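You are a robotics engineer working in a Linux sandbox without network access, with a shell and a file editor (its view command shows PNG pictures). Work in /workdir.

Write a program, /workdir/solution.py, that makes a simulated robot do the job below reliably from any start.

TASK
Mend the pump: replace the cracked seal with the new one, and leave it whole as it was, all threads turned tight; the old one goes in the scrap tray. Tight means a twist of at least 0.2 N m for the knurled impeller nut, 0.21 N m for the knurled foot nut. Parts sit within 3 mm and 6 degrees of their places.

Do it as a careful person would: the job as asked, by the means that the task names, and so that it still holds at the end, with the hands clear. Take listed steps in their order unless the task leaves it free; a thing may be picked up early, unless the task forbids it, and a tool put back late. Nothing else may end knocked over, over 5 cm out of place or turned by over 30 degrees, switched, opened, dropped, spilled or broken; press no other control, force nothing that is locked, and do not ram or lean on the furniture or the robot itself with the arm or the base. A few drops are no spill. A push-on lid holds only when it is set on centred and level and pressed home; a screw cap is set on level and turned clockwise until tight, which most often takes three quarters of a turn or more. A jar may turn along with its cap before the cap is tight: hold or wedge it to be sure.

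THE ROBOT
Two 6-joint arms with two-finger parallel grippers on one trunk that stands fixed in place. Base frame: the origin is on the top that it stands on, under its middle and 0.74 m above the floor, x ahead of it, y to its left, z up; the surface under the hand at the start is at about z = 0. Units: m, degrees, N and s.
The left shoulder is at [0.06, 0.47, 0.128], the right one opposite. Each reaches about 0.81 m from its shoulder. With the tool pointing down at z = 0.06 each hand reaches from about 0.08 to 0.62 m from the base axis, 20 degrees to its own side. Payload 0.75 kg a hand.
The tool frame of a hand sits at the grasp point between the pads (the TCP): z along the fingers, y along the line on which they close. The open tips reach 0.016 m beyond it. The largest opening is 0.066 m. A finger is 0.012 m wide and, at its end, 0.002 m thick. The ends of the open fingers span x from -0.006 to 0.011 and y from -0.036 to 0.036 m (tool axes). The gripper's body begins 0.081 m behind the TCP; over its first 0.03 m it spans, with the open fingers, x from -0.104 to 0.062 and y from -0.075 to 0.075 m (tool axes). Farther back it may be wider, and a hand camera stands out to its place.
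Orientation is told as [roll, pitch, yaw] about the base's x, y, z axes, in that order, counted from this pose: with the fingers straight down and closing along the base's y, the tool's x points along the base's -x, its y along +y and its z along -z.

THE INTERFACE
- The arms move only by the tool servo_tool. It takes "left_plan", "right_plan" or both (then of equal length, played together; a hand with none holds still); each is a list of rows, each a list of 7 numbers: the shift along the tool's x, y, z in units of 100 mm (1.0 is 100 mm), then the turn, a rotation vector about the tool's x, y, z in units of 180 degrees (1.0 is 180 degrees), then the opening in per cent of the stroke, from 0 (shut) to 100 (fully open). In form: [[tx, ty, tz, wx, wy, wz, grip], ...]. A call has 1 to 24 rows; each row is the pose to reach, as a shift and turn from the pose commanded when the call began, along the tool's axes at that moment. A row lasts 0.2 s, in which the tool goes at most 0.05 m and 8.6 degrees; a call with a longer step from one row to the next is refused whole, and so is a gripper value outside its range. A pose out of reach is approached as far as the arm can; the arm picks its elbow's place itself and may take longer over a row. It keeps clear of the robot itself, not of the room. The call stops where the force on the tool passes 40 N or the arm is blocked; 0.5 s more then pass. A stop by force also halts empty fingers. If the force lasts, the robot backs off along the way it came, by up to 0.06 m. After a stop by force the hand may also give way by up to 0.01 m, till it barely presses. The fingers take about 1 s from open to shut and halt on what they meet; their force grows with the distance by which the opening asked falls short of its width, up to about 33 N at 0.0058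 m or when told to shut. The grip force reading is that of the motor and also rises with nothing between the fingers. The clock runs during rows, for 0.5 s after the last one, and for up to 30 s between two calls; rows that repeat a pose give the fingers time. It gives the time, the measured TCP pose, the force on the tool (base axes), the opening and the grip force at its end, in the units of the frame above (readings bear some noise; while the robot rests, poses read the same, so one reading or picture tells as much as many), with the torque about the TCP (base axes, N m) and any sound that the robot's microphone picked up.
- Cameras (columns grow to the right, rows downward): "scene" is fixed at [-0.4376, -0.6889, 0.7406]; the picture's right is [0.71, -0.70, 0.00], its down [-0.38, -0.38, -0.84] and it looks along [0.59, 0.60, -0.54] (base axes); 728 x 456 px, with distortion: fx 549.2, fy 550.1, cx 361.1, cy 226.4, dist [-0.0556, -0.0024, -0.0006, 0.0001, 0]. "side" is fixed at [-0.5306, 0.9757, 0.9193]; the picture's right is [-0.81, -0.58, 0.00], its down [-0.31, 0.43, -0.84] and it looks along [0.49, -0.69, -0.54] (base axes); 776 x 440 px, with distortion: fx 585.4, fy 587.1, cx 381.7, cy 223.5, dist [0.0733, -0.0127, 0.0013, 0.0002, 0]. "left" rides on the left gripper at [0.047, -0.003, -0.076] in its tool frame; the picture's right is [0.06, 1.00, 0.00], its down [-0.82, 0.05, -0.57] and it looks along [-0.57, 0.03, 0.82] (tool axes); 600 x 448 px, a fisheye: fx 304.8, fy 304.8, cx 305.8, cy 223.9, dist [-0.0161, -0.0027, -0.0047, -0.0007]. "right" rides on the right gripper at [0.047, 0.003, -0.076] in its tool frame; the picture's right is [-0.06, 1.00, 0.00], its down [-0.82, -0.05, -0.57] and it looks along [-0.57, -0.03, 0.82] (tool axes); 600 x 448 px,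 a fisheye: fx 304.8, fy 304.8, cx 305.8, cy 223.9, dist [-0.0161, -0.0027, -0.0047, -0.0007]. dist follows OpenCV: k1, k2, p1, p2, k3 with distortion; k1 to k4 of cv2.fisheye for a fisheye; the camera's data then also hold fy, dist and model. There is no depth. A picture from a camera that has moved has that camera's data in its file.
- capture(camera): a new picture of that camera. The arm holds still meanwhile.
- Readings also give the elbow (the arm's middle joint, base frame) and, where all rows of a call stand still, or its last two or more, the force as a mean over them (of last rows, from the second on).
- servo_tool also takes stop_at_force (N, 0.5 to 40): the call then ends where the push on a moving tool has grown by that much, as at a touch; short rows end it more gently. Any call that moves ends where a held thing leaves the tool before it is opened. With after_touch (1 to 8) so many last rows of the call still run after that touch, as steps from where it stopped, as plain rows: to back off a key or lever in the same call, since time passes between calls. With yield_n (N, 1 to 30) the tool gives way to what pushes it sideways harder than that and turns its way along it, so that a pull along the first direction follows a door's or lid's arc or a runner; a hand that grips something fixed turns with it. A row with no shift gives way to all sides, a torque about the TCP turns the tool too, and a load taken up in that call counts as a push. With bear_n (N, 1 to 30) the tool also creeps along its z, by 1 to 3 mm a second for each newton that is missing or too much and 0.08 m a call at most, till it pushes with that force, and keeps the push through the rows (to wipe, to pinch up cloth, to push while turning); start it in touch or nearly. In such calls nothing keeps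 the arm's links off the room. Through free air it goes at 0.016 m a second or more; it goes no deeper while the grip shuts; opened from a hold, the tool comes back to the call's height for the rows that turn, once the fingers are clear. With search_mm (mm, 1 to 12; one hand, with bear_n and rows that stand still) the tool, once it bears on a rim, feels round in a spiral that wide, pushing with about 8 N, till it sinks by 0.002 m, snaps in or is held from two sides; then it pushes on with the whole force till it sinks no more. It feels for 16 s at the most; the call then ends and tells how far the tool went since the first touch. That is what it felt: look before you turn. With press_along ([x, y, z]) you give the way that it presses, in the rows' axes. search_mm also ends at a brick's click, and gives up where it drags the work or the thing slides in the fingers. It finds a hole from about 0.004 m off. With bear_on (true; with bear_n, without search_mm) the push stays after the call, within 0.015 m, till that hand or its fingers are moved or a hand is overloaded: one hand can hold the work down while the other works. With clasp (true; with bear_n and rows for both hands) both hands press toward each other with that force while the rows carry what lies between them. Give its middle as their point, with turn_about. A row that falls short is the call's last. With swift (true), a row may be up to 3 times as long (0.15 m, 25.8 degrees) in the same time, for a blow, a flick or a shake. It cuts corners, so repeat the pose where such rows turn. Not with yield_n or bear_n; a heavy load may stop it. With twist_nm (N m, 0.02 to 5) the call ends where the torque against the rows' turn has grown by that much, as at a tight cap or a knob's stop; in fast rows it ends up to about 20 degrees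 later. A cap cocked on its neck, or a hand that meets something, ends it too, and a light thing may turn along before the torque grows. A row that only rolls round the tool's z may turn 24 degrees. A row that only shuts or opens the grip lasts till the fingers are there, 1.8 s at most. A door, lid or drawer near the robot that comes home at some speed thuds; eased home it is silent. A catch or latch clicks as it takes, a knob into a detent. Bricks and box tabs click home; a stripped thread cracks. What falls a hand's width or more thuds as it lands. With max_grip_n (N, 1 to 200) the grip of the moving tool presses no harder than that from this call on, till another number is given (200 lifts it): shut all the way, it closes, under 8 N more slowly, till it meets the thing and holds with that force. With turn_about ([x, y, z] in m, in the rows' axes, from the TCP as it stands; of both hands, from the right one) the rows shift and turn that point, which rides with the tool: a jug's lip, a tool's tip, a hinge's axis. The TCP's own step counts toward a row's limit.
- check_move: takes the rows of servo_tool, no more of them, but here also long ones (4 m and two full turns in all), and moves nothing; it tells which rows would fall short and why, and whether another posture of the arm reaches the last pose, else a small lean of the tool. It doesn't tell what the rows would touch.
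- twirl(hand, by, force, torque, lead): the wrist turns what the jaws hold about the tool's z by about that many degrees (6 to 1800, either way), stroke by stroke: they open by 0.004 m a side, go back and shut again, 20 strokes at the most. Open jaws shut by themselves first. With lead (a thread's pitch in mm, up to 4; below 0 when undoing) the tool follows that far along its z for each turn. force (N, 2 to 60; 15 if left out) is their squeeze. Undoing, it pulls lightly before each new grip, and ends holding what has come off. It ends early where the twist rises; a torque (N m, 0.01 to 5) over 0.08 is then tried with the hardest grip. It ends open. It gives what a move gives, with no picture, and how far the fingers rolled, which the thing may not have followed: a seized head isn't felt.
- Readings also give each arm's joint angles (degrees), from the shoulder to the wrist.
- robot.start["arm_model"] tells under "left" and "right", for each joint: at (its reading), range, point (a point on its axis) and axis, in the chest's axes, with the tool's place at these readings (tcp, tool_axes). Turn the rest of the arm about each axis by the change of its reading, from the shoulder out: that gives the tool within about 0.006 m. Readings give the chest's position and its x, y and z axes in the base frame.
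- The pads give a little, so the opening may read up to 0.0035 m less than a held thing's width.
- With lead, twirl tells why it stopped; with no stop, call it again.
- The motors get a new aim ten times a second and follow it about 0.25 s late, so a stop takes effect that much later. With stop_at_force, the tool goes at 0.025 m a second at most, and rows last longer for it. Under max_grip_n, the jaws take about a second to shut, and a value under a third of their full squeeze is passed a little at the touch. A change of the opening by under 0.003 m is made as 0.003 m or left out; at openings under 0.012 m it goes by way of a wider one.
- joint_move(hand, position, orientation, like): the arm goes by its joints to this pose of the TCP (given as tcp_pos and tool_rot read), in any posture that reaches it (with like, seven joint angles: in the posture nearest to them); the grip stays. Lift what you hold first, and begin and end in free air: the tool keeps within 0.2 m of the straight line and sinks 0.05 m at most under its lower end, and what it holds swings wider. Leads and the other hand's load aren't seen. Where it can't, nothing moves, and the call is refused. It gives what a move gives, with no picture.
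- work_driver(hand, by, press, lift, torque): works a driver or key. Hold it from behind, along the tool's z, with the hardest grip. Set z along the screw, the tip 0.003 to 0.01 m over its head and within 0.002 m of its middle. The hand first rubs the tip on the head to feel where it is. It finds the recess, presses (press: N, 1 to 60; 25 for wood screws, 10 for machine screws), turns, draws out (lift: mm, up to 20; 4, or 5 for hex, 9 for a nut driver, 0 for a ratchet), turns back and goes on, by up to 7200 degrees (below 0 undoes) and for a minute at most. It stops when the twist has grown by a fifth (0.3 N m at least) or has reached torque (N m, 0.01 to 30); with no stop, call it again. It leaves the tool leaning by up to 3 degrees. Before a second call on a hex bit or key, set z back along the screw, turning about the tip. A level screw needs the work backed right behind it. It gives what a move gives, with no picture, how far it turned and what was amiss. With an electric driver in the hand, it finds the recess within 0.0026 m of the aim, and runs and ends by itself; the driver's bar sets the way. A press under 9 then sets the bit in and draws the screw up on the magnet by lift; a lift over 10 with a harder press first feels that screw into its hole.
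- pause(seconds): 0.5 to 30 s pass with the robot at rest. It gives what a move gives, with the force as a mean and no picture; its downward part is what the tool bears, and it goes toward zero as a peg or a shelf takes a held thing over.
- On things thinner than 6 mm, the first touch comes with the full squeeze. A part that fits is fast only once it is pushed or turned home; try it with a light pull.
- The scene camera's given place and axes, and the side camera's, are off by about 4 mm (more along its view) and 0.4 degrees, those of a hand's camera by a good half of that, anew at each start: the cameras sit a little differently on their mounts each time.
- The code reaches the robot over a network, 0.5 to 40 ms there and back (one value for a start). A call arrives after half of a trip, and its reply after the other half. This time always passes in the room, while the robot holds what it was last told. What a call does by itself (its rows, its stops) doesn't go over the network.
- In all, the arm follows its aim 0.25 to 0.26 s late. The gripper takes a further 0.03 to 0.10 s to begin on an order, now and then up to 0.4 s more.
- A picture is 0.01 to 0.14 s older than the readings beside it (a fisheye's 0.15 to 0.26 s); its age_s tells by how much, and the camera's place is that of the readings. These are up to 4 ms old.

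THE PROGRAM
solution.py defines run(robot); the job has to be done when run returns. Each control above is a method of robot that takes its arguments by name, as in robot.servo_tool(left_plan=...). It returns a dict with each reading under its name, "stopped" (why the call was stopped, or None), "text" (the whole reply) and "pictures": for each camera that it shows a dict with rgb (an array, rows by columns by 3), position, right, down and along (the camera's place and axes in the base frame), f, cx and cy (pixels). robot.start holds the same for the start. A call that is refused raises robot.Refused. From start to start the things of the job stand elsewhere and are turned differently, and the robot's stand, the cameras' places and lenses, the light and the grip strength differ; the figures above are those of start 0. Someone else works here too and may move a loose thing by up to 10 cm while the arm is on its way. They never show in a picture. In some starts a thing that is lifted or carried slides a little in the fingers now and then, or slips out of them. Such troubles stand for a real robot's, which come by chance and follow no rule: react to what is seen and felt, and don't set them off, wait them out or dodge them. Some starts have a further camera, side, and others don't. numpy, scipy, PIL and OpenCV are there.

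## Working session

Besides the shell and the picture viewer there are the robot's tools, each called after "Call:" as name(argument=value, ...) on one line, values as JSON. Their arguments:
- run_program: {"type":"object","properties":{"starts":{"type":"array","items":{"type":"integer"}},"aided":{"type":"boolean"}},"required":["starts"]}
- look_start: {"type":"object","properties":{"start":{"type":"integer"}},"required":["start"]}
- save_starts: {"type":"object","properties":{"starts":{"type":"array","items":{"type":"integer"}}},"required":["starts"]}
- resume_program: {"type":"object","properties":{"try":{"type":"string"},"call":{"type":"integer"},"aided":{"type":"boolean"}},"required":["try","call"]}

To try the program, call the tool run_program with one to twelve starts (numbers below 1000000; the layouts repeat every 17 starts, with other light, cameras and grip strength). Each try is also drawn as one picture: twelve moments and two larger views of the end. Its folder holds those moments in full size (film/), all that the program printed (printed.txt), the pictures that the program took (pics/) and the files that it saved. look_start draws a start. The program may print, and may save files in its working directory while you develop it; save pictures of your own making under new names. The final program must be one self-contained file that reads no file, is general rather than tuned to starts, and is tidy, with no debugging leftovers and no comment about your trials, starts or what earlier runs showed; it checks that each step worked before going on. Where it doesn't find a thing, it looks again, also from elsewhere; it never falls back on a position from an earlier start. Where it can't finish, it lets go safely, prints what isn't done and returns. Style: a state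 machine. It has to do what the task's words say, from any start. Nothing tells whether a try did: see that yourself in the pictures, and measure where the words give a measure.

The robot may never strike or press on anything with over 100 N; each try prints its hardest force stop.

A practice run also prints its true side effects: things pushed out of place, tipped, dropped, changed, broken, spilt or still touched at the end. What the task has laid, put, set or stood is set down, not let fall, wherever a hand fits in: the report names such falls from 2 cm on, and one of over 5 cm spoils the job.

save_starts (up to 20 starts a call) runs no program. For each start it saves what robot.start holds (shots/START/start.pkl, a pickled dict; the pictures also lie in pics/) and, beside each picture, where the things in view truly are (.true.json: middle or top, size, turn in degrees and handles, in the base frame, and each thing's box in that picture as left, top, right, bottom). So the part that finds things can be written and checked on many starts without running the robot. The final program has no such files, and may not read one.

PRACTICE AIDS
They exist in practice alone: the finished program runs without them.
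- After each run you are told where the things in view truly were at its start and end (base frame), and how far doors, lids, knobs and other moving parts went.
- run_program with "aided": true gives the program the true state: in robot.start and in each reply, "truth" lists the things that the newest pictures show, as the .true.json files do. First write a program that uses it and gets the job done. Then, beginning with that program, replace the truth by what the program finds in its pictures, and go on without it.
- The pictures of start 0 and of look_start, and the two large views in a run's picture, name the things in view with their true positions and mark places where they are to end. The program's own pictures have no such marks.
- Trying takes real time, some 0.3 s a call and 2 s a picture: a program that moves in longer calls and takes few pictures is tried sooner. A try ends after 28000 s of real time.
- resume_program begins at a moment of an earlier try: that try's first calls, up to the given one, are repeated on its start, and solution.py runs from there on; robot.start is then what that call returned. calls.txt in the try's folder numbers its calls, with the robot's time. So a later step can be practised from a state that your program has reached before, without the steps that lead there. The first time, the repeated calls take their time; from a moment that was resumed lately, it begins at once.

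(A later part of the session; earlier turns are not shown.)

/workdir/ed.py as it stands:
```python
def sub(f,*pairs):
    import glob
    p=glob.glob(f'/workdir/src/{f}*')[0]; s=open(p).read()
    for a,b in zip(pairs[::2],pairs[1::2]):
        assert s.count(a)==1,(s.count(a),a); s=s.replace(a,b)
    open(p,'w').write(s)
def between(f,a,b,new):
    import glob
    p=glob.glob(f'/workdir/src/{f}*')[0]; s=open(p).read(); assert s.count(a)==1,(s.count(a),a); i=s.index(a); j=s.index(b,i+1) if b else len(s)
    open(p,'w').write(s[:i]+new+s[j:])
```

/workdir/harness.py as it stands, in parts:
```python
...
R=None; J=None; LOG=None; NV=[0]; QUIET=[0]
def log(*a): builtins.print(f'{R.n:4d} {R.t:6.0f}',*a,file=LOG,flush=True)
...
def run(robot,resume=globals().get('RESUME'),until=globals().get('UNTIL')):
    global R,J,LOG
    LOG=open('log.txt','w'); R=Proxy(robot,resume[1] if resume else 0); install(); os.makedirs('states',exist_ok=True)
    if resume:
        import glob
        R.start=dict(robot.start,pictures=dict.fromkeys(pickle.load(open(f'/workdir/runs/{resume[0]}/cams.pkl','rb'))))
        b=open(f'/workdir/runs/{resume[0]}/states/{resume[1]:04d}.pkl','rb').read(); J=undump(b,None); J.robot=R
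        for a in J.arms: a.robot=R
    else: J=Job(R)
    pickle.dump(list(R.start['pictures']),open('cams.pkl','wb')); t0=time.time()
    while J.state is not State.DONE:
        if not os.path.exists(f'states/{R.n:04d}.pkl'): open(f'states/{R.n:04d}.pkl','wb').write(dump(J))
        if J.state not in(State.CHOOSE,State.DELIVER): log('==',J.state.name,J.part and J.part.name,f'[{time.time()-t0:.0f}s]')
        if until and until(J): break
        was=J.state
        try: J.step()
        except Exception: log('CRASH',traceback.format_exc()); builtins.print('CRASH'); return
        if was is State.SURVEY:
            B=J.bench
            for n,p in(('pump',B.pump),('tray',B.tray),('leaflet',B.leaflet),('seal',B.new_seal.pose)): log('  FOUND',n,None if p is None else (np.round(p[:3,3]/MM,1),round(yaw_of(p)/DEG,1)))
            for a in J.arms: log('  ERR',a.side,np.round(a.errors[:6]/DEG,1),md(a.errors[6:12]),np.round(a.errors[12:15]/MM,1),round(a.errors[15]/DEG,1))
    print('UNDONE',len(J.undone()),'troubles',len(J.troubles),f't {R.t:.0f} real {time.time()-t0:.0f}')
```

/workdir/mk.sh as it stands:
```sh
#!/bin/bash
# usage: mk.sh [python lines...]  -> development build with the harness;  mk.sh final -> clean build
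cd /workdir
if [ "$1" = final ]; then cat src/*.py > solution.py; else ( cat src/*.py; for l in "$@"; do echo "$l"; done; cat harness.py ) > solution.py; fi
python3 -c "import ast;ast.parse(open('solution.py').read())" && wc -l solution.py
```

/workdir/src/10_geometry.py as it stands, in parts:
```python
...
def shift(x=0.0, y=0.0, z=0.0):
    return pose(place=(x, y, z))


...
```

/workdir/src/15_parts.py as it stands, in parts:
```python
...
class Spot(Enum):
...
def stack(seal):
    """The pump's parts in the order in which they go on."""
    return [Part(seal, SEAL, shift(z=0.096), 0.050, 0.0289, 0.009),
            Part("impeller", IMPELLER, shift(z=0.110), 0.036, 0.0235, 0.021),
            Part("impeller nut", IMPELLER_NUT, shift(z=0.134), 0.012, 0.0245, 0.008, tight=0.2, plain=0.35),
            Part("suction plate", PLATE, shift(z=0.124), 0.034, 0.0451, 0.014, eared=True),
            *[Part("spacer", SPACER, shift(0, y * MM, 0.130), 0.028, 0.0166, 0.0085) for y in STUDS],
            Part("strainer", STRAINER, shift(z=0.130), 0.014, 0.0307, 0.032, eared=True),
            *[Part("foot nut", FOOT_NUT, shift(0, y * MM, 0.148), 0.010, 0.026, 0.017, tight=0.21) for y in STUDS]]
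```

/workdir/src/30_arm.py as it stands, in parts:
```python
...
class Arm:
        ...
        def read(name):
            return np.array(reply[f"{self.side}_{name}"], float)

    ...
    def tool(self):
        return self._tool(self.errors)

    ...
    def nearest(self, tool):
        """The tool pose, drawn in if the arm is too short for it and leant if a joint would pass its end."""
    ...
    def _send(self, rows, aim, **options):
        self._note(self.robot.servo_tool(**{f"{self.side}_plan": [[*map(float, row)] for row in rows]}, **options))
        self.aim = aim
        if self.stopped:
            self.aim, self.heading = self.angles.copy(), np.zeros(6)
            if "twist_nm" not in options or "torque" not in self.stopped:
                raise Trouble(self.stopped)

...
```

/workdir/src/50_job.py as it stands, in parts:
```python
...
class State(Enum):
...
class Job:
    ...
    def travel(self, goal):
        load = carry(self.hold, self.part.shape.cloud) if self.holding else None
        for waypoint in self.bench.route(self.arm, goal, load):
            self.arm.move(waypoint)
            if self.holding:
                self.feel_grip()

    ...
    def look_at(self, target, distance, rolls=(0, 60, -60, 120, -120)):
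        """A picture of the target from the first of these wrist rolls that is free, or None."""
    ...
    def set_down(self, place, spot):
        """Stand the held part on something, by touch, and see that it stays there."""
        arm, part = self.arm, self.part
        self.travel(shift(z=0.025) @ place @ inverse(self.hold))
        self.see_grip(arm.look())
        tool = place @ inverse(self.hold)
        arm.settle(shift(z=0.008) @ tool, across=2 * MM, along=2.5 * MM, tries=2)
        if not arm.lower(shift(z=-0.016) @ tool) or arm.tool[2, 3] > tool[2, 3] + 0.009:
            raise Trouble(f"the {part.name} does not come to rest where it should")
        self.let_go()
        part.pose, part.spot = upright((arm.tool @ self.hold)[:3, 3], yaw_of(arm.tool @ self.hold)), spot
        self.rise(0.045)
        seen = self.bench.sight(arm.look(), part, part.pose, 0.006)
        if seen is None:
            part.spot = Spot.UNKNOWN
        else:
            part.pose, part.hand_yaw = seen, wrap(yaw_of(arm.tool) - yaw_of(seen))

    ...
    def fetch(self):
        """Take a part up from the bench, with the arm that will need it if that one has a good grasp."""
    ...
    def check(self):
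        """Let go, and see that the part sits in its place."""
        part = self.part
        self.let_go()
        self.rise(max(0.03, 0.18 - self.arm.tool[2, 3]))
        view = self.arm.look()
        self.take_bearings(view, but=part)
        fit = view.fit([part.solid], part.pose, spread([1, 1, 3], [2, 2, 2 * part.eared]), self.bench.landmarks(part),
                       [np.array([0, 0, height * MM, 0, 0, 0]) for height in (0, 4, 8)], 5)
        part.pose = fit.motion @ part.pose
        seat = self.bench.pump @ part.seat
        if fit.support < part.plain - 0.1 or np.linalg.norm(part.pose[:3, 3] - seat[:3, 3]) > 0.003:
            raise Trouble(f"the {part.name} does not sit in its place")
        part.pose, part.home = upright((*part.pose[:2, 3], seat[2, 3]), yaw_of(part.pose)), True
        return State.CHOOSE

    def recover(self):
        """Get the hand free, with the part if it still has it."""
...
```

```bash
cd /workdir && python3 - <<'E'
from ed import *
sub('15',"0.0307, 0.032,","0.0307, 0.0335,")
sub('50',"part, part.pose, 0.006)","part, part.pose, 0.011)","fit.support < part.plain - 0.1 or","fit.support < part.plain - 0.2 or")
s=open('harness.py').read()
s=s.replace("    while J.state is not State.DONE:\n","    if globals().get('EXP'):\n        exec(open('/workdir/'+EXP).read(),globals()); return\n    while J.state is not State.DONE:\n")
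open('harness.py','w').write(s)
E
cat > x1.py <<'E'
B=J.bench
def tell(name):
    x=R.capture(camera='scene')
    for t in x.get('truth') or []:
        if name.split()[-1] in t['name']: log('TRUTH',t['name'],t.get('centre'),t.get('size'),t.get('yaw'))
for i in (9,5,3,8,6,2,4,7,1):
    J.part=part=B.parts[i]; log('==',part.name)
    try:
        for _ in range(3):
            if J.fetch() is State.DELIVER: break
        a=J.arm; p=a.tool[:3,3].copy(); way=p-B.pump[:3,3]; way[2]=0; way/=np.linalg.norm(way); way=np.array([-way[1],way[0],0])
        J.travel(a.nearest(shift(*(-way*.04))@shift(z=.19-p[2])@a.tool))
        d=a.tool[:3,:3].T@way
        rows=[[*(d*.25*k),0,0,0,0 if k<1 else 100] for k in range(1,5)]
        a.grip=100.0
        try: a._send(rows,a.aim)
        except Trouble as e: log(e)
        a.aim=a.angles+a.lag
        part.spot=Spot.UNKNOWN
        v=J.look_at(np.r_[p[:2],0],.15)
        for t in R.last.get('truth') or []:
            if part.name.split()[-1] in t['name']: log('TRUTH',t['name'],t.get('centre'),t.get('size'),t.get('yaw'),'from',np.round(p,3))
    except Trouble as e: log('TROUBLE',e); J.recover()
E
./mk.sh "RESUME=('020_start48',437)" "EXP='x1.py'"; grep "==" runs/020_start48/log.txt | sed -n 20,24p
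```

```text
1721 solution.py
 403    564 == FETCH cracked seal [577s]
 420    589 == SCRAP cracked seal [600s]
 437    606 == FETCH new seal [624s]
 449    623 == FIT new seal [641s]
 471    643 == CHECK new seal [665s]
```

Call:
resume_program(try="runs/020_start48", call=437, aided=true)

```text
start 48: the program ran to its end; ended at 797 s after 177 calls; force stops 0; side effects: rp foot1 on the floor; rp plate was dropped, not set down; rp strainer was dropped, not set down; rp impeller was dropped, not set down; rp hub nut was dropped, not set down; picture: runs/021_start48/film.png
truly, at the start (base frame, m): new seal middle [0.048, 0.132, 0.007], turned -8.0 degrees; suction plate middle [0.145, 0.1, 0.134], turned -90.0 degrees; strainer basket middle [0.145, 0.1, 0.15], turned -90.0 degrees; stud spacer middle [0.145, 0.166, 0.137], turned -90.0 degrees; stud spacer middle [0.145, 0.034, 0.137], turned -90.0 degrees; knurled foot nut middle [0.145, 0.166, 0.161], turned -90.0 degrees; knurled foot nut middle [0.145, 0.034, 0.161], turned -90.0 degrees; scrap tray top [0.22, -0.16, 0.008], turned -90.0 degrees; drainage pump leaflet middle [0.408, 0.295, 0.133], turned -96.0 degrees; scrap tray middle [0.22, -0.16, 0.022], turned -90.0 degrees
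truly, at the end (base frame, m): new seal middle [0.046, 0.194, 0.014], turned 45.0 degrees; open impeller middle [0.28, 0.394, 0.012], turned -37.0 degrees; suction plate middle [0.101, 0.296, 0.01], turned -146.0 degrees; strainer basket middle [0.242, 0.258, 0.02], turned 39.0 degrees; stud spacer middle [0.064, -0.051, 0.007], turned -39.0 degrees; stud spacer middle [0.244, 0.118, 0.008], turned 172.0 degrees; knurled foot nut middle [0.282, 0.448, 0.013], turned -13.0 degrees; knurled foot nut middle [-0.88, -0.383, -0.726], turned -84.0 degrees; knurled impeller nut middle [0.199, 0.324, 0.007], turned 137.0 degrees; cracked seal middle [0.22, -0.159, 0.015], turned 52.0 degrees; scrap tray top [0.22, -0.16, 0.008], turned -90.0 degrees; scrap tray middle [0.22, -0.16, 0.022], turned -90.0 degrees; drainage pump leaflet middle [0.408, 0.295, 0.133], turned -96.0 degrees
```

```bash
cd /workdir && cat src/10_geometry.py src/15_parts.py src/20_vision.py
```

```text
from contextlib import suppress
from dataclasses import dataclass
from enum import Enum, auto
from functools import cached_property
from itertools import product

import cv2
import numpy as np
from scipy.spatial.transform import Rotation

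MM = 0.001
DEG = np.pi / 180
DOWN = np.diag([-1.0, 1.0, -1.0])


# ---------------------------------------------------------------- poses

def rotation(vector):
    return cv2.Rodrigues(np.array(vector, float))[0]


def rotation_vector(matrix):
    return Rotation.from_matrix(matrix).as_rotvec()


def pose(turn=np.eye(3), place=(0, 0, 0)):
    result = np.eye(4)
    result[:3, :3], result[:3, 3] = turn, place
    return result


def shift(x=0.0, y=0.0, z=0.0):
    return pose(place=(x, y, z))


def upright(place, yaw=0.0):
    return pose(rotation((0, 0, yaw)), place)


def pointing_down(place, yaw, pitch=0.0):
    """Tool pose with the fingers down, leaning by pitch about the line on which they close."""
    return pose(rotation((0, 0, yaw)) @ rotation((0, pitch, 0)) @ DOWN, place)


def inverse(frame):
    return pose(frame[:3, :3].T, -frame[:3, :3].T @ frame[:3, 3])


def carry(frame, points):
    return np.asarray(points, float) @ frame[:3, :3].T + frame[:3, 3]


def from_twist(twist):
    return pose(rotation(twist[3:]), twist[:3])


def to_twist(frame):
    return np.r_[frame[:3, 3], rotation_vector(frame[:3, :3])]


def difference(goal, now):
    """Shift and turn, in world axes, that take one pose to another."""
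    return np.r_[goal[:3, 3] - now[:3, 3], rotation_vector(goal[:3, :3] @ now[:3, :3].T)]


def yaw_of(frame):
    """Heading of a frame's y axis, which is level in upright things and in a leaning tool alike."""
    return np.arctan2(-frame[0, 1], frame[1, 1])


def tilt_of(frame):
    return np.arccos(min(abs(frame[2, 2]), 1.0))


def wrap(angle, period=2 * np.pi):
    return (angle + period / 2) % period - period / 2


def spread(millimetres, degrees):
    """Covariance of a twist from its standard deviations."""
    return np.diag(np.r_[np.ones(3) * millimetres * MM, np.ones(3) * degrees * DEG] ** 2 + 1e-14)


def slope(function, size, step=1e-5):
    """Value and Jacobian of a function at zero."""
    value = function(np.zeros(size))
    return value, np.stack([(function(axis * step) - value) / step for axis in np.eye(size)], -1)


# ---------------------------------------------------------------- models

class Shape:
    """Model of a thing in millimetres: solids that hide what is behind them, and edges that show.

    tubes: (x, y, z0, z1, radius, bore); boxes: (x0, x1, y0, y1, z0, z1); rings: (x, y, z, radius);
    lines: (from, to); flanks: (x, y, z0, z1, radius), the outline of a round side.
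    """

    def __init__(self, tubes=(), boxes=(), rings=(), lines=(), flanks=(), pitch=3.0):
        self.tubes = np.reshape(tubes, (-1, 6)) * MM
        self.boxes = np.reshape(boxes, (-1, 6)) * MM
        self.flanks = np.reshape(flanks, (-1, 5)) * MM
        points, tangents = [np.zeros((0, 3))], [np.zeros((0, 3))]
        for x, y, z, radius in rings:
            count = int(round(26 * np.sqrt(radius) / pitch))
            angle = (np.arange(count) + 0.5) * 2 * np.pi / count
            points.append(np.c_[x + radius * np.cos(angle), y + radius * np.sin(angle), np.full(count, z)])
            tangents.append(np.c_[-np.sin(angle), np.cos(angle), np.zeros(count)])
        for first, last in lines:
            span = np.subtract(last, first)
            count = max(2, int(round(5 * np.sqrt(np.linalg.norm(span)) / pitch)))
            points.append(first + np.outer((np.arange(count) + 0.5) / count, span))
            tangents.append(np.tile(span / np.linalg.norm(span), (count, 1)))
        self.points, self.tangents = np.vstack(points) * MM, np.vstack(tangents)

    def edges(self, eye):
        points, tangents = [self.points], [self.tangents]
        for x, y, z0, z1, radius in self.flanks:
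            away = eye[:2] - (x, y)
            half = np.arccos(min(radius / np.linalg.norm(away), 1.0))
            for angle in np.arctan2(away[1], away[0]) + np.array([-half, half]):
                points.append([(x + radius * np.cos(angle), y + radius * np.sin(angle), z)
                               for z in np.linspace(z0, z1, 6)[1:-1]])
                tangents.append([(0, 0, 1)] * 4)
        return np.vstack(points), np.vstack(tangents)

    def hides(self, eye, points, skin=0.4 * MM):
        sight = points - eye
        sight = np.where(np.abs(sight) < 1e-9, 1e-9, sight)
        hidden = np.zeros(len(points), bool)
        for x, y, z0, z1, radius, bore in self.tubes:
            ends = (np.array([[z0 + skin], [z1 - skin]]) - eye[2]) / sight[:, 2]
            enter, leave = np.maximum(ends.min(0), 0), np.minimum(ends.max(0), 1)
            away = eye[:2] - (x, y)
            nearest = np.clip(-(sight[:, :2] @ away) / (sight[:, :2] ** 2).sum(1), enter, leave)
            off = np.linalg.norm(away + sight[:, :2] * np.stack([nearest, enter, leave])[..., None], axis=2)
            hidden |= (leave > enter) & (off[0] < radius - skin) & (off.max(0) > (bore and bore + skin))
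        for box in self.boxes:
            low, high = (box[::2] + skin - eye) / sight, (box[1::2] - skin - eye) / sight
            hidden |= np.minimum(np.maximum(low, high).min(1), 1) > np.maximum(np.minimum(low, high).max(1), 0)
        return hidden

    def distance(self, points):
        """How far each point is from the solids; below zero inside them."""
        x, y, z0, z1, radius, bore = self.tubes.T
        off, height = np.hypot(points[:, :1] - x, points[:, 1:2] - y), points[:, 2:]
        tubes = np.stack([np.maximum(off - radius, np.where(bore > 0, bore - off, -1)),
                          np.maximum(z0 - height, height - z1), np.full(off.shape, -1.0)], -1)
        boxes = np.maximum(self.boxes[:, ::2] - points[:, None], points[:, None] - self.boxes[:, 1::2])
        beyond = np.concatenate([tubes, boxes], 1)
        return (np.linalg.norm(np.maximum(beyond, 0), axis=2) + np.minimum(beyond.max(2), 0)).min(1)

    @cached_property
    def bounds(self):
        """Lowest and highest corner of the box round the solids."""
        x, y, z0, z1, radius, _ = self.tubes.T
        corners = np.vstack([np.c_[x - radius, y - radius, z0], np.c_[x + radius, y + radius, z1],
                             self.boxes[:, ::2], self.boxes[:, 1::2]])
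        return corners.min(0), corners.max(0)

    @cached_property
    def cloud(self):
        """Points on the round solids' rims and end faces, close enough that no pin passes between them."""
        points = []
        for x, y, z0, z1, radius, _ in self.tubes:
            for ring in np.arange(radius, 0, -0.014):
                angles = np.linspace(0, 2 * np.pi, int(450 * ring) + 6, endpoint=False)
                points += [(x + ring * np.cos(angle), y + ring * np.sin(angle), z)
                           for angle in angles for z in ((z0, z1) if ring == radius else (z0,))]
        return np.array(points)


def room(balls, solids, enough=0.04):
    """Free space round each (x, y, z, radius) ball among (shape, pose) solids, counted up to enough."""
    free = np.full(len(balls), enough)
    for shape, place in solids:
        local = carry(inverse(place), balls[:, :3])
        low, high = shape.bounds
        near = np.maximum(low - local, local - high).max(1) - balls[:, 3] < enough
        if near.any():
            free[near] = np.minimum(free[near], shape.distance(local[near]) - balls[near, 3])
    return free


def as_balls(points, radius=0.0):
    return np.c_[points, np.full(len(points), radius)]


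def arc(x, y, z, radius, first, last, pieces):
    angles = np.linspace(first, last, pieces + 1) * DEG
    corners = np.c_[x + radius * np.cos(angles), y + radius * np.sin(angles), np.full(pieces + 1, z)]
    return list(zip(corners, corners[1:]))


def rectangle(x, y, z):
    corners = [(x, y, z), (-x, y, z), (-x, -y, z), (x, -y, z)]
    return list(zip(corners, corners[1:] + corners[:1]))


def ears(z, half_width, root, neck, back):
    """Outline of the two ears that go round the studs."""
    sides = [((x * half_width, y * root, z), (x * half_width, y * neck, z)) for x in (1, -1) for y in (1, -1)]
    return sides + arc(0, STUD, z, 11.2, -back, 180 + back, 7) + arc(0, -STUD, z, 11.2, 180 - back, 360 + back, 7)


STUD = 66
STUDS = (STUD, -STUD)
BODY = Shape(
    boxes=[(-70.5, 70.5, -85.5, 85.5, 0, 5.5), (50, 78, -13, 13, 95, 121), (-11, 11, -64, 64, 6, 55),
           (-11, 11, 46, 77, 112, 124), (-11, 11, -77, -46, 112, 124)],
    tubes=[(0, 0, 91.5, 124, 52, 44), (0, 0, 91, 96, 52, 0), (0, 0, 50, 91.5, 47.5, 0), (0, 0, 5, 50, 51, 0),
           (0, 0, 96, 145, 4.8, 0), *[(0, y, 124, 158, 3.6, 0) for y in STUDS]],
    lines=rectangle(70.5, 85.5, 0) + rectangle(70.5, 85.5, 5.5),
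    rings=[(0, 0, 91.5, 52), *[(x, y, 7.5, 7) for x in (57.5, -57.5) for y in (72.5, -72.5)],
           *[(0, y, 158, 3.5) for y in STUDS]],
    flanks=[(0, 0, 92, 124, 52), (0, 0, 135, 145, 4), *[(0, y, 130, 158, 3.5) for y in STUDS]])
VOLUTE = Shape(rings=[(0, 0, 123.9, 52), (0, 0, 123.9, 43.9), (0, 0, 96, 43.8)], lines=ears(123.9, 11, 53, STUD, 0),
               pitch=2.5)
LEAD = Shape(boxes=[(88, 121, -101, -60, 0, 24), (99, 109, -62, -28, 0, 14), (50, 92, -16, -3, 0, 26),
                    (86, 105, -32, -6, 0, 18)])
SEAL = Shape(tubes=[(0, 0, 0, 14, 15, 5.5)], rings=[(0, 0, 13.8, 15), (0, 0, 13.8, 5.5), (0, 0, 0, 15)], pitch=2)
IMPELLER = Shape(tubes=[(0, 0, 0, 3.3, 38.2, 5.4), (0, 0, 0, 24, 11.3, 5.4)],
                 rings=[(0, 0, 3.2, 38.2), (0, 0, 24, 11.3), (0, 0, 24, 5.4)], flanks=[(0, 0, 12, 24, 11.3)], pitch=2)
IMPELLER_NUT = Shape(tubes=[(0, 0, 0, 13, 13.1, 0), (0, 0, 0, 14, 12.1, 0)],
                     rings=[(0, 0, 14, 12.1), (0, 0, 13, 13.1), (0, 0, 0, 13.1)], pitch=2)
PLATE = Shape(
    tubes=[(0, 0, 0, 6.1, 52, 16.8), (0, 0, 0, 20.2, 22.6, 16.8), *[(0, y, 0, 6.1, 11.2, 4.5) for y in STUDS]],
    boxes=[(-10.8, 10.8, 50, 61, 0, 6.1), (-10.8, 10.8, -61, -50, 0, 6.1)],
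    rings=[(0, 0, 20.2, 22.6), (0, 0, 20.2, 16.8), *[(0, y, 6.1, 4.5) for y in STUDS]],
    lines=arc(0, 0, 6.1, 52.1, -75, 75, 16) + arc(0, 0, 6.1, 52.1, 105, 255, 16) + ears(6.1, 10.8, 53, STUD, 0))
SPACER = Shape(tubes=[(0, 0, 0, 14, 9.1, 5.2)], rings=[(0, 0, 14.1, 9.1), (0, 0, 14.1, 5.2), (0, 0, 0, 9.1)],
               flanks=[(0, 0, 0, 14, 9.1)], pitch=2)
STRAINER = Shape(
    tubes=[(0, 0, 0, 24, 46, 0), (0, 0, 24, 40.6, 14.7, 0), *[(0, y, 14, 18.3, 11.2, 4.6) for y in STUDS]],
    boxes=[(-9, 9, 44, 61, 14, 18.3), (-9, 9, -61, -44, 14, 18.3)],
    rings=[(0, 0, 24, 46), (0, 0, 40.6, 14.7), (0, 0, 0, 45.9), *[(0, y, 18.3, 4.6) for y in STUDS]],
    lines=ears(18.3, 9.1, 48, 58, 30), flanks=[(0, 0, 25, 39, 14.7)])
FOOT_NUT = Shape(tubes=[(0, 0, 14, 26, 14, 0), (0, 0, 14, 27.3, 12.7, 0), (0, 0, 0, 14, 8.8, 0)],
                 rings=[(0, 0, 27.3, 12.7), (0, 0, 26, 14.05), (0, 0, 14, 14.05), (0, 0, 0, 8.8)],
                 flanks=[(0, 0, 0, 14, 8.8)], pitch=2)
TRAY = Shape(boxes=[(-96, 96, -69, 69, 0, 8), (-96, 96, -69, -58, 0, 44), (-96, 96, 58, 69, 0, 44),
                    (-96, -85.4, -69, 69, 0, 44), (85.4, 96, -69, 69, 0, 44)],
             lines=rectangle(85.4, 58, 44) + rectangle(85.4, 58, 8) + rectangle(96, 68.8, 44), pitch=2)
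LEAFLET_FOOT = Shape(boxes=[(-212, 212, -97, 97, 0, 4)])
LEAFLET_BOARD = Shape(boxes=[(-212, 212, 0, 304, -30, 0)], lines=[(np.add(a, (0, 152, 0)), np.add(b, (0, 152, 0)))
                                                                  for a, b in rectangle(211.5, 151.5, 0)], pitch=1.5)
LEAFLET_LEAN = pose(rotation((60.3 * DEG, 0, 0)), (0, -0.095, 0.002))
LEAFLET_PRINT = (".+..................",
                 "....................",
                 ".+#+....+...........",
                 ".###..++++.+#+..+++.",
                 "..++.+++++.+++.++++.",
                 "..+.................",
                 "..#+...+...+#...++..",
                 ".+#+..+++..++...++..",
                 "....+...............",
                 "....##.......++#....",
                 "...+##+......###....",
                 "....+#.......###....")
ROBOT = [(Shape(tubes=[(0, 0, 0, 55, 48, 0), (0, 0, 0, 105, 36, 0)]), np.eye(4)),
         (Shape(tubes=[(0, 0, 0, 600, 22, 0)]), pose(rotation((0, -18 * DEG, 0)), (0.014, 0, 0.05))),
         *[(Shape(tubes=[(0, 0, 0, 25, 112, 0), (0, 0, 0, 160, 65, 0)], boxes=[(-220, 0, -55, 55, 0, 70)]),
            shift(0.06, y)) for y in (0.47, -0.47)]]

PUMP_MARKS = [*[(0, y, 170, "orange", 3) for y in STUDS], (70, 0, 110, "cyan", 1),
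              *[(x, y, 110, "cyan", 0.7) for (x, y, _), _ in arc(0, 0, 0, 48, 22, 382, 8)],
              *[(x, y, 154, "dark", 0.5) for x in (24, -24) for y in (24, -24)], (104, -80, 15, "dark", 1.5)]
TRAY_MARKS = [*[(x, y, 25, "red", 1) for x in (-80, -40, 0, 40, 80) for y in (-55, 0, 55)],
              *[(x, y, 25, "red", -0.7) for x in (-70, 0, 70) for y in (-88, 88)],
              *[(x, y, 25, "red", -0.7) for x in (-113, 113) for y in (-45, 0, 45)]]
LEAFLET_MARKS = [(*carry(LEAFLET_LEAN, ((column - 9.5) * 0.021, (11.5 - row) * 0.0252, 0)) / MM, "ink",
                  {".": -0.4, "+": 0.8, "#": 1.8}[ink])
                 for row, line in enumerate(LEAFLET_PRINT) for column, ink in enumerate(line)]


class Trouble(Exception):
    """A step did not go as it should."""


class Spot(Enum):
    PUMP = auto()
    BENCH = auto()
    HAND = auto()
    TRAY = auto()
    UNKNOWN = auto()


@dataclass(eq=False)
class Part:
    """A loose part of the pump; its pose is that of the middle of its foot."""
    name: str
    shape: Shape
    seat: np.ndarray    # its pose on the pump
    entry: float        # how far above the seat it meets its pin
    width: float        # the opening when it is held
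    pinch: float        # the height at which it is held
    eared: bool = False
    tight: float = 0.0  # the twist that its thread needs
    plain: float = 0.6  # the share of its edges that shows when it is there
    spot: Spot = Spot.PUMP
    home: bool = True   # seated, and tight if it has a thread
    pose: np.ndarray = None
    hand_yaw: float = None  # the heading, on the part, of the hand that last held it

    @property
    def height(self):
        return self.shape.bounds[1][2]

    @property
    def radius(self):
        return self.shape.bounds[1][:2].max()

    @property
    def solid(self):
        return self.shape, self.pose


def stack(seal):
    """The pump's parts in the order in which they go on."""
    return [Part(seal, SEAL, shift(z=0.096), 0.050, 0.0289, 0.009),
            Part("impeller", IMPELLER, shift(z=0.110), 0.036, 0.0235, 0.021),
            Part("impeller nut", IMPELLER_NUT, shift(z=0.134), 0.012, 0.0245, 0.008, tight=0.2, plain=0.35),
            Part("suction plate", PLATE, shift(z=0.124), 0.034, 0.0451, 0.014, eared=True),
            *[Part("spacer", SPACER, shift(0, y * MM, 0.130), 0.028, 0.0166, 0.0085) for y in STUDS],
            Part("strainer", STRAINER, shift(z=0.130), 0.014, 0.0307, 0.0335, eared=True),
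            *[Part("foot nut", FOOT_NUT, shift(0, y * MM, 0.148), 0.010, 0.026, 0.017, tight=0.21) for y in STUDS]]


# ---------------------------------------------------------------- seeing

@dataclass
class Fit:
    """Where a model lies in a picture: the motion that puts it there, and how well the edges bear it out."""
    motion: np.ndarray
    twist: np.ndarray
    information: np.ndarray
    count: int
    support: float


class View:
    """A picture with its lens, its camera's pose and a mask of the pixels that show the room."""

    def __init__(self, picture):
        self.rgb = picture["rgb"]
        self.focal = np.array([picture["f"], picture.get("fy", picture["f"])])
        self.centre = np.array([picture["cx"], picture["cy"]])
        self.dist = np.array(picture.get("dist", [0] * 5), float)
        self.fisheye = picture.get("model") == "fisheye"
        left, _, right = np.linalg.svd(np.c_[picture["right"], picture["down"], picture["along"]])
        self.pose = pose(left @ right, picture["position"])
        self.smooth = cv2.GaussianBlur(self.rgb.astype(np.float32), (0, 0), 0.7)
        self.clear = np.ones(self.rgb.shape[:2], np.uint8)
        self.hand, self.opening = None, 0.0
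        if self.fisheye:
            rows, columns = np.indices(self.clear.shape)
            self.clear[np.hypot(columns - self.centre[0], rows - self.centre[1]) > self.focal[0]] = 0
        wide = cv2.GaussianBlur(self.smooth, (0, 0), 1.1)
        gx, gy = cv2.Sobel(wide, cv2.CV_32F, 1, 0) / 8, cv2.Sobel(wide, cv2.CV_32F, 0, 1) / 8
        xx, xy, yy = (gx * gx).sum(2), (gx * gy).sum(2), (gy * gy).sum(2)
        self.grain = np.stack([xx - yy, 2 * xy], -1) / (xx + yy + 20)[..., None]

    def _lens(self, rays):
        k = self.dist
        if self.fisheye:
            off = np.hypot(rays[..., 0], rays[..., 1]) + 1e-12
            angle = np.arctan2(off, rays[..., 2])
            a2 = np.minimum(angle ** 2, 1.7)
            return rays[..., :2] * (angle * (1 + a2 * (k[0] + a2 * (k[1] + a2 * (k[2] + a2 * k[3])))) / off)[..., None]
        depth = np.maximum(rays[..., 2], 1e-3)
        x, y = rays[..., 0] / depth, rays[..., 1] / depth
        r2 = np.minimum(x * x + y * y, 1.5)
        gain = 1 + r2 * (k[0] + r2 * (k[1] + r2 * k[4]))
        return np.stack([x * gain + 2 * k[2] * x * y + k[3] * (r2 + 2 * x * x),
                         y * gain + 2 * k[3] * x * y + k[2] * (r2 + 2 * y * y)], -1)

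    def project(self, points):
        return self._lens(carry(inverse(self.pose), points)) * self.focal + self.centre

    def rays(self, pixels):
        wanted = (np.asarray(pixels, float) - self.centre) / self.focal
        guess = wanted
        for _ in range(8):
            angle = np.linalg.norm(guess, axis=-1, keepdims=True) + 1e-12
            rays = np.concatenate([guess * np.sin(angle) / angle, np.cos(angle)] if self.fisheye
                                  else [guess, np.ones_like(angle)], -1)
            guess = guess + wanted - self._lens(rays)
        return rays / np.linalg.norm(rays, axis=-1, keepdims=True) @ self.pose[:3, :3].T

    def on_level(self, pixels, height):
        rays, eye = self.rays(pixels), self.pose[:3, 3]
        return eye + rays * ((height - eye[2]) / np.minimum(rays[..., 2], -1e-3))[..., None]

    def sample(self, image, pixels, border=cv2.BORDER_CONSTANT):
        grid = np.float32(pixels if pixels.ndim == 3 else pixels[None])
        values = cv2.remap(image, grid[..., 0], grid[..., 1], cv2.INTER_LINEAR, borderMode=border)
        return values if pixels.ndim == 3 else values[0]

    def shows(self, points, solids=()):
        """Which points are in the picture and not behind a finger or one of the (shape, pose) solids."""
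        flat = np.reshape(points, (-1, 3))
        column, row = np.round(self.project(flat)).astype(int).T
        height, width = self.clear.shape
        shown = (column > 2) & (column < width - 3) & (row > 2) & (row < height - 3)
        between = np.zeros(len(flat), bool)
        if self.hand is not None:
            between = np.abs(carry(inverse(self.hand), flat)[:, 1]) < self.opening / 2 + 1.2 * MM
        shown[shown] = (self.clear[row[shown], column[shown]] > 0) | between[shown]
        for shape, place in solids:
            back = inverse(place)
            shown[shown] = ~shape.hides(carry(back, self.pose[:3, 3]), carry(back, flat[shown]))
        return shown.reshape(np.shape(points)[:-1])

    def colour_at(self, points):
        return np.median(self.sample(self.smooth, self.project(points), cv2.BORDER_REPLICATE), 0)

    def likeness(self, look):
        """How much each pixel has one of the looks by which things are first found."""
        hue, saturation, value = cv2.split(cv2.cvtColor(self.smooth / 255, cv2.COLOR_RGB2HSV))
        grey = self.smooth.mean(2) / 255
        if look == "ink":
            paper = cv2.morphologyEx(grey, cv2.MORPH_CLOSE, np.ones((61 if self.fisheye else 25,) * 2))
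            ink = np.clip(1 - grey / (paper + 1e-3), 0, 0.5)
            strength = 2 * (ink - 0.12) * (paper > np.median(grey[self.clear > 0]))
        elif look == "dark":
            strength = np.clip(2.5 - 3 * value / np.median(value[self.clear > 0]), 0, 1)
        else:
            middle, width = {"orange": (24, 12), "cyan": (197, 14), "red": (0, 12)}[look]
            strength = (np.abs(wrap(hue - middle, 360)) < width) * np.clip(4 * saturation - 1.4, 0, 1) * (value > 0.12)
        return cv2.GaussianBlur(np.float32(strength * self.clear), (0, 0), 2.0 if self.fisheye else 1.0)

    def outline(self, things, others=()):
        """The edge points of (shape, pose) things that show, with their pixels and normals."""
        points, ahead = [], []
        for shape, place in things:
            local, tangents = shape.edges(carry(inverse(place), self.pose[:3, 3]))
            points.append(carry(place, local))
            ahead.append(carry(place, local + 0.1 * MM * tangents))
        points, ahead = np.vstack(points), np.vstack(ahead)
        shown = self.shows(points, [*things, *others])
        pixels = self.project(points[shown])
        along = self.project(ahead[shown]) - pixels
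        along /= np.linalg.norm(along, axis=1, keepdims=True) + 1e-12
        return points[shown], pixels, np.c_[along[:, 1], -along[:, 0]]

    def edges_near(self, pixels, normals, reach):
        """Offset along each normal to the likeliest edge within reach, and its weight."""
        steps = np.arange(-reach - 1, reach + 1.01, 0.5)
        across = pixels[:, None] + normals[:, None] * steps[:, None]
        along = np.c_[-normals[:, 1], normals[:, 0]][:, None]
        colour = sum(self.sample(self.smooth, across + side * along, cv2.BORDER_REPLICATE) for side in (-1.2, 0, 1.2))
        change = np.linalg.norm(colour[:, 2:] - colour[:, :-2], axis=2) / 3
        before, here, after, steps = change[:, :-2], change[:, 1:-1], change[:, 2:], steps[2:-2]
        peak = (here >= before) & (here > after) & (here > 3)
        score = peak * np.sqrt(np.minimum(here, 40)) * np.exp(-0.7 * (steps / reach) ** 2)
        best = np.arange(len(score)), score.argmax(1)
        fraction = (before - after)[best] / np.minimum((before - 2 * here + after)[best], -1e-6)
        return steps[best[1]] + 0.25 * fraction * peak[best], peak[best] * np.minimum(here[best] / 15, 1)

    def _slide(self, pixels, normals, reach):
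        """How well an outline lines up with the picture's edges at each shift of up to reach pixels."""
        grain = np.pad(self.grain, ((reach, reach), (reach, reach), (0, 0)))
        score = np.zeros((2 * reach + 1,) * 2, np.float32)
        for (column, row), (a, b) in zip(np.round(pixels).astype(int), normals):
            window = grain[row:row + 2 * reach + 1, column:column + 2 * reach + 1]
            score += window[..., 0] * (a * a - b * b) + window[..., 1] * (2 * a * b)
        return score

    def fit(self, things, frame, doubt, others=(), guesses=(np.zeros(6),), search=0):
        """Move the things rigidly, by a twist of frame with covariance doubt, onto the picture's edges.

        It begins from the best of the guessed twists, each slid over the picture by up to search pixels.
        """
        back, prior = inverse(frame), np.linalg.inv(doubt)

        def motion(twist):
            return frame @ from_twist(twist) @ back

        def outline(twist):
            points, pixels, normals = self.outline([(shape, motion(twist) @ at) for shape, at in things], others)
            return carry(inverse(motion(twist)), points), pixels, normals

        best, twist = -np.inf, np.zeros(6)
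        for guess in guesses:
            points, pixels, normals = outline(guess)
            if len(points) < 8:
                continue
            score = self._slide(pixels, normals, search)
            if score.max() > best:
                best = score.max()
                slid = np.array(np.unravel_index(score.argmax(), score.shape))[::-1] - search
                _, rate = slope(lambda step: self.project(carry(motion(guess + step), points)).mean(0), 6)
                twist = guess + doubt @ rate.T @ np.linalg.solve(rate @ doubt @ rate.T + 0.01 * np.eye(2), slid)
        for reach in (7, 5, 3.5, 2.5, 2, 2):
            points, pixels, normals = outline(twist)
            if len(points) < 8:
                return Fit(np.eye(4), np.zeros(6), np.zeros((6, 6)), 0, 0.0)
            offsets, strength = self.edges_near(pixels, normals, reach)
            found = pixels + normals * offsets[:, None]
            miss, rate = slope(lambda step: ((self.project(carry(motion(twist + step), points)) - found)
                                             * normals).sum(1), 6)
            step = np.zeros(6)
            for _ in range(4):
                weight = strength / (1 + ((miss + rate @ step) / (0.35 * reach)) ** 2) ** 2
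                information = rate.T @ (rate * weight[:, None])
                step = -np.linalg.solve(information + prior, rate.T @ (weight * miss) + prior @ twist)
            twist = twist + step
        support = np.mean((np.abs(miss + rate @ step) < 1) & (strength > 0))
        return Fit(motion(twist), twist, information, len(points), float(support))


CELL = 0.005
PLAN = np.stack(np.meshgrid(np.arange(-0.2, 0.9, CELL), np.arange(-0.75, 0.75, CELL), indexing="ij"), -1)


def at_height(cells, height):
    return np.concatenate([cells, np.full((*cells.shape[:-1], 1), height)], -1)


def match(views, marks, allowed):
    """The upright pose, among the allowed cells of the plan, at which the views best show the marks; and its score.

    A mark is (x, y, z, look, weight). A score of 1 is all that one view can give.
    """
    looks = {look: [view.likeness(look) for view in views] for look in {mark[3] for mark in marks}}
    margin, maps = 50, {}
    for z, look in {mark[2:4] for mark in marks}:
        seen = sum(view.sample(image, view.project(at_height(PLAN, z * MM))) for view, image in zip(views, looks[look]))
        maps[z, look] = np.pad(seen, margin)
    best, found = -np.inf, None
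    for yaw in np.arange(0, 360, 4) * DEG:
        steps = np.round(carry(upright((0, 0, 0), yaw), [mark[:3] for mark in marks])[:, :2] * MM / CELL).astype(int)
        score = np.zeros(PLAN.shape[:2], np.float32)
        for (i, j), (_, _, z, look, weight) in zip(steps + margin, marks):
            score += weight * maps[z, look][i:i + score.shape[0], j:j + score.shape[1]]
        score[~allowed] = -np.inf
        if score.max() > best:
            best, found = score.max(), upright((*PLAN[np.unravel_index(score.argmax(), score.shape)], 0), yaw)
    return found, best / sum(max(mark[4], 0) for mark in marks)
```

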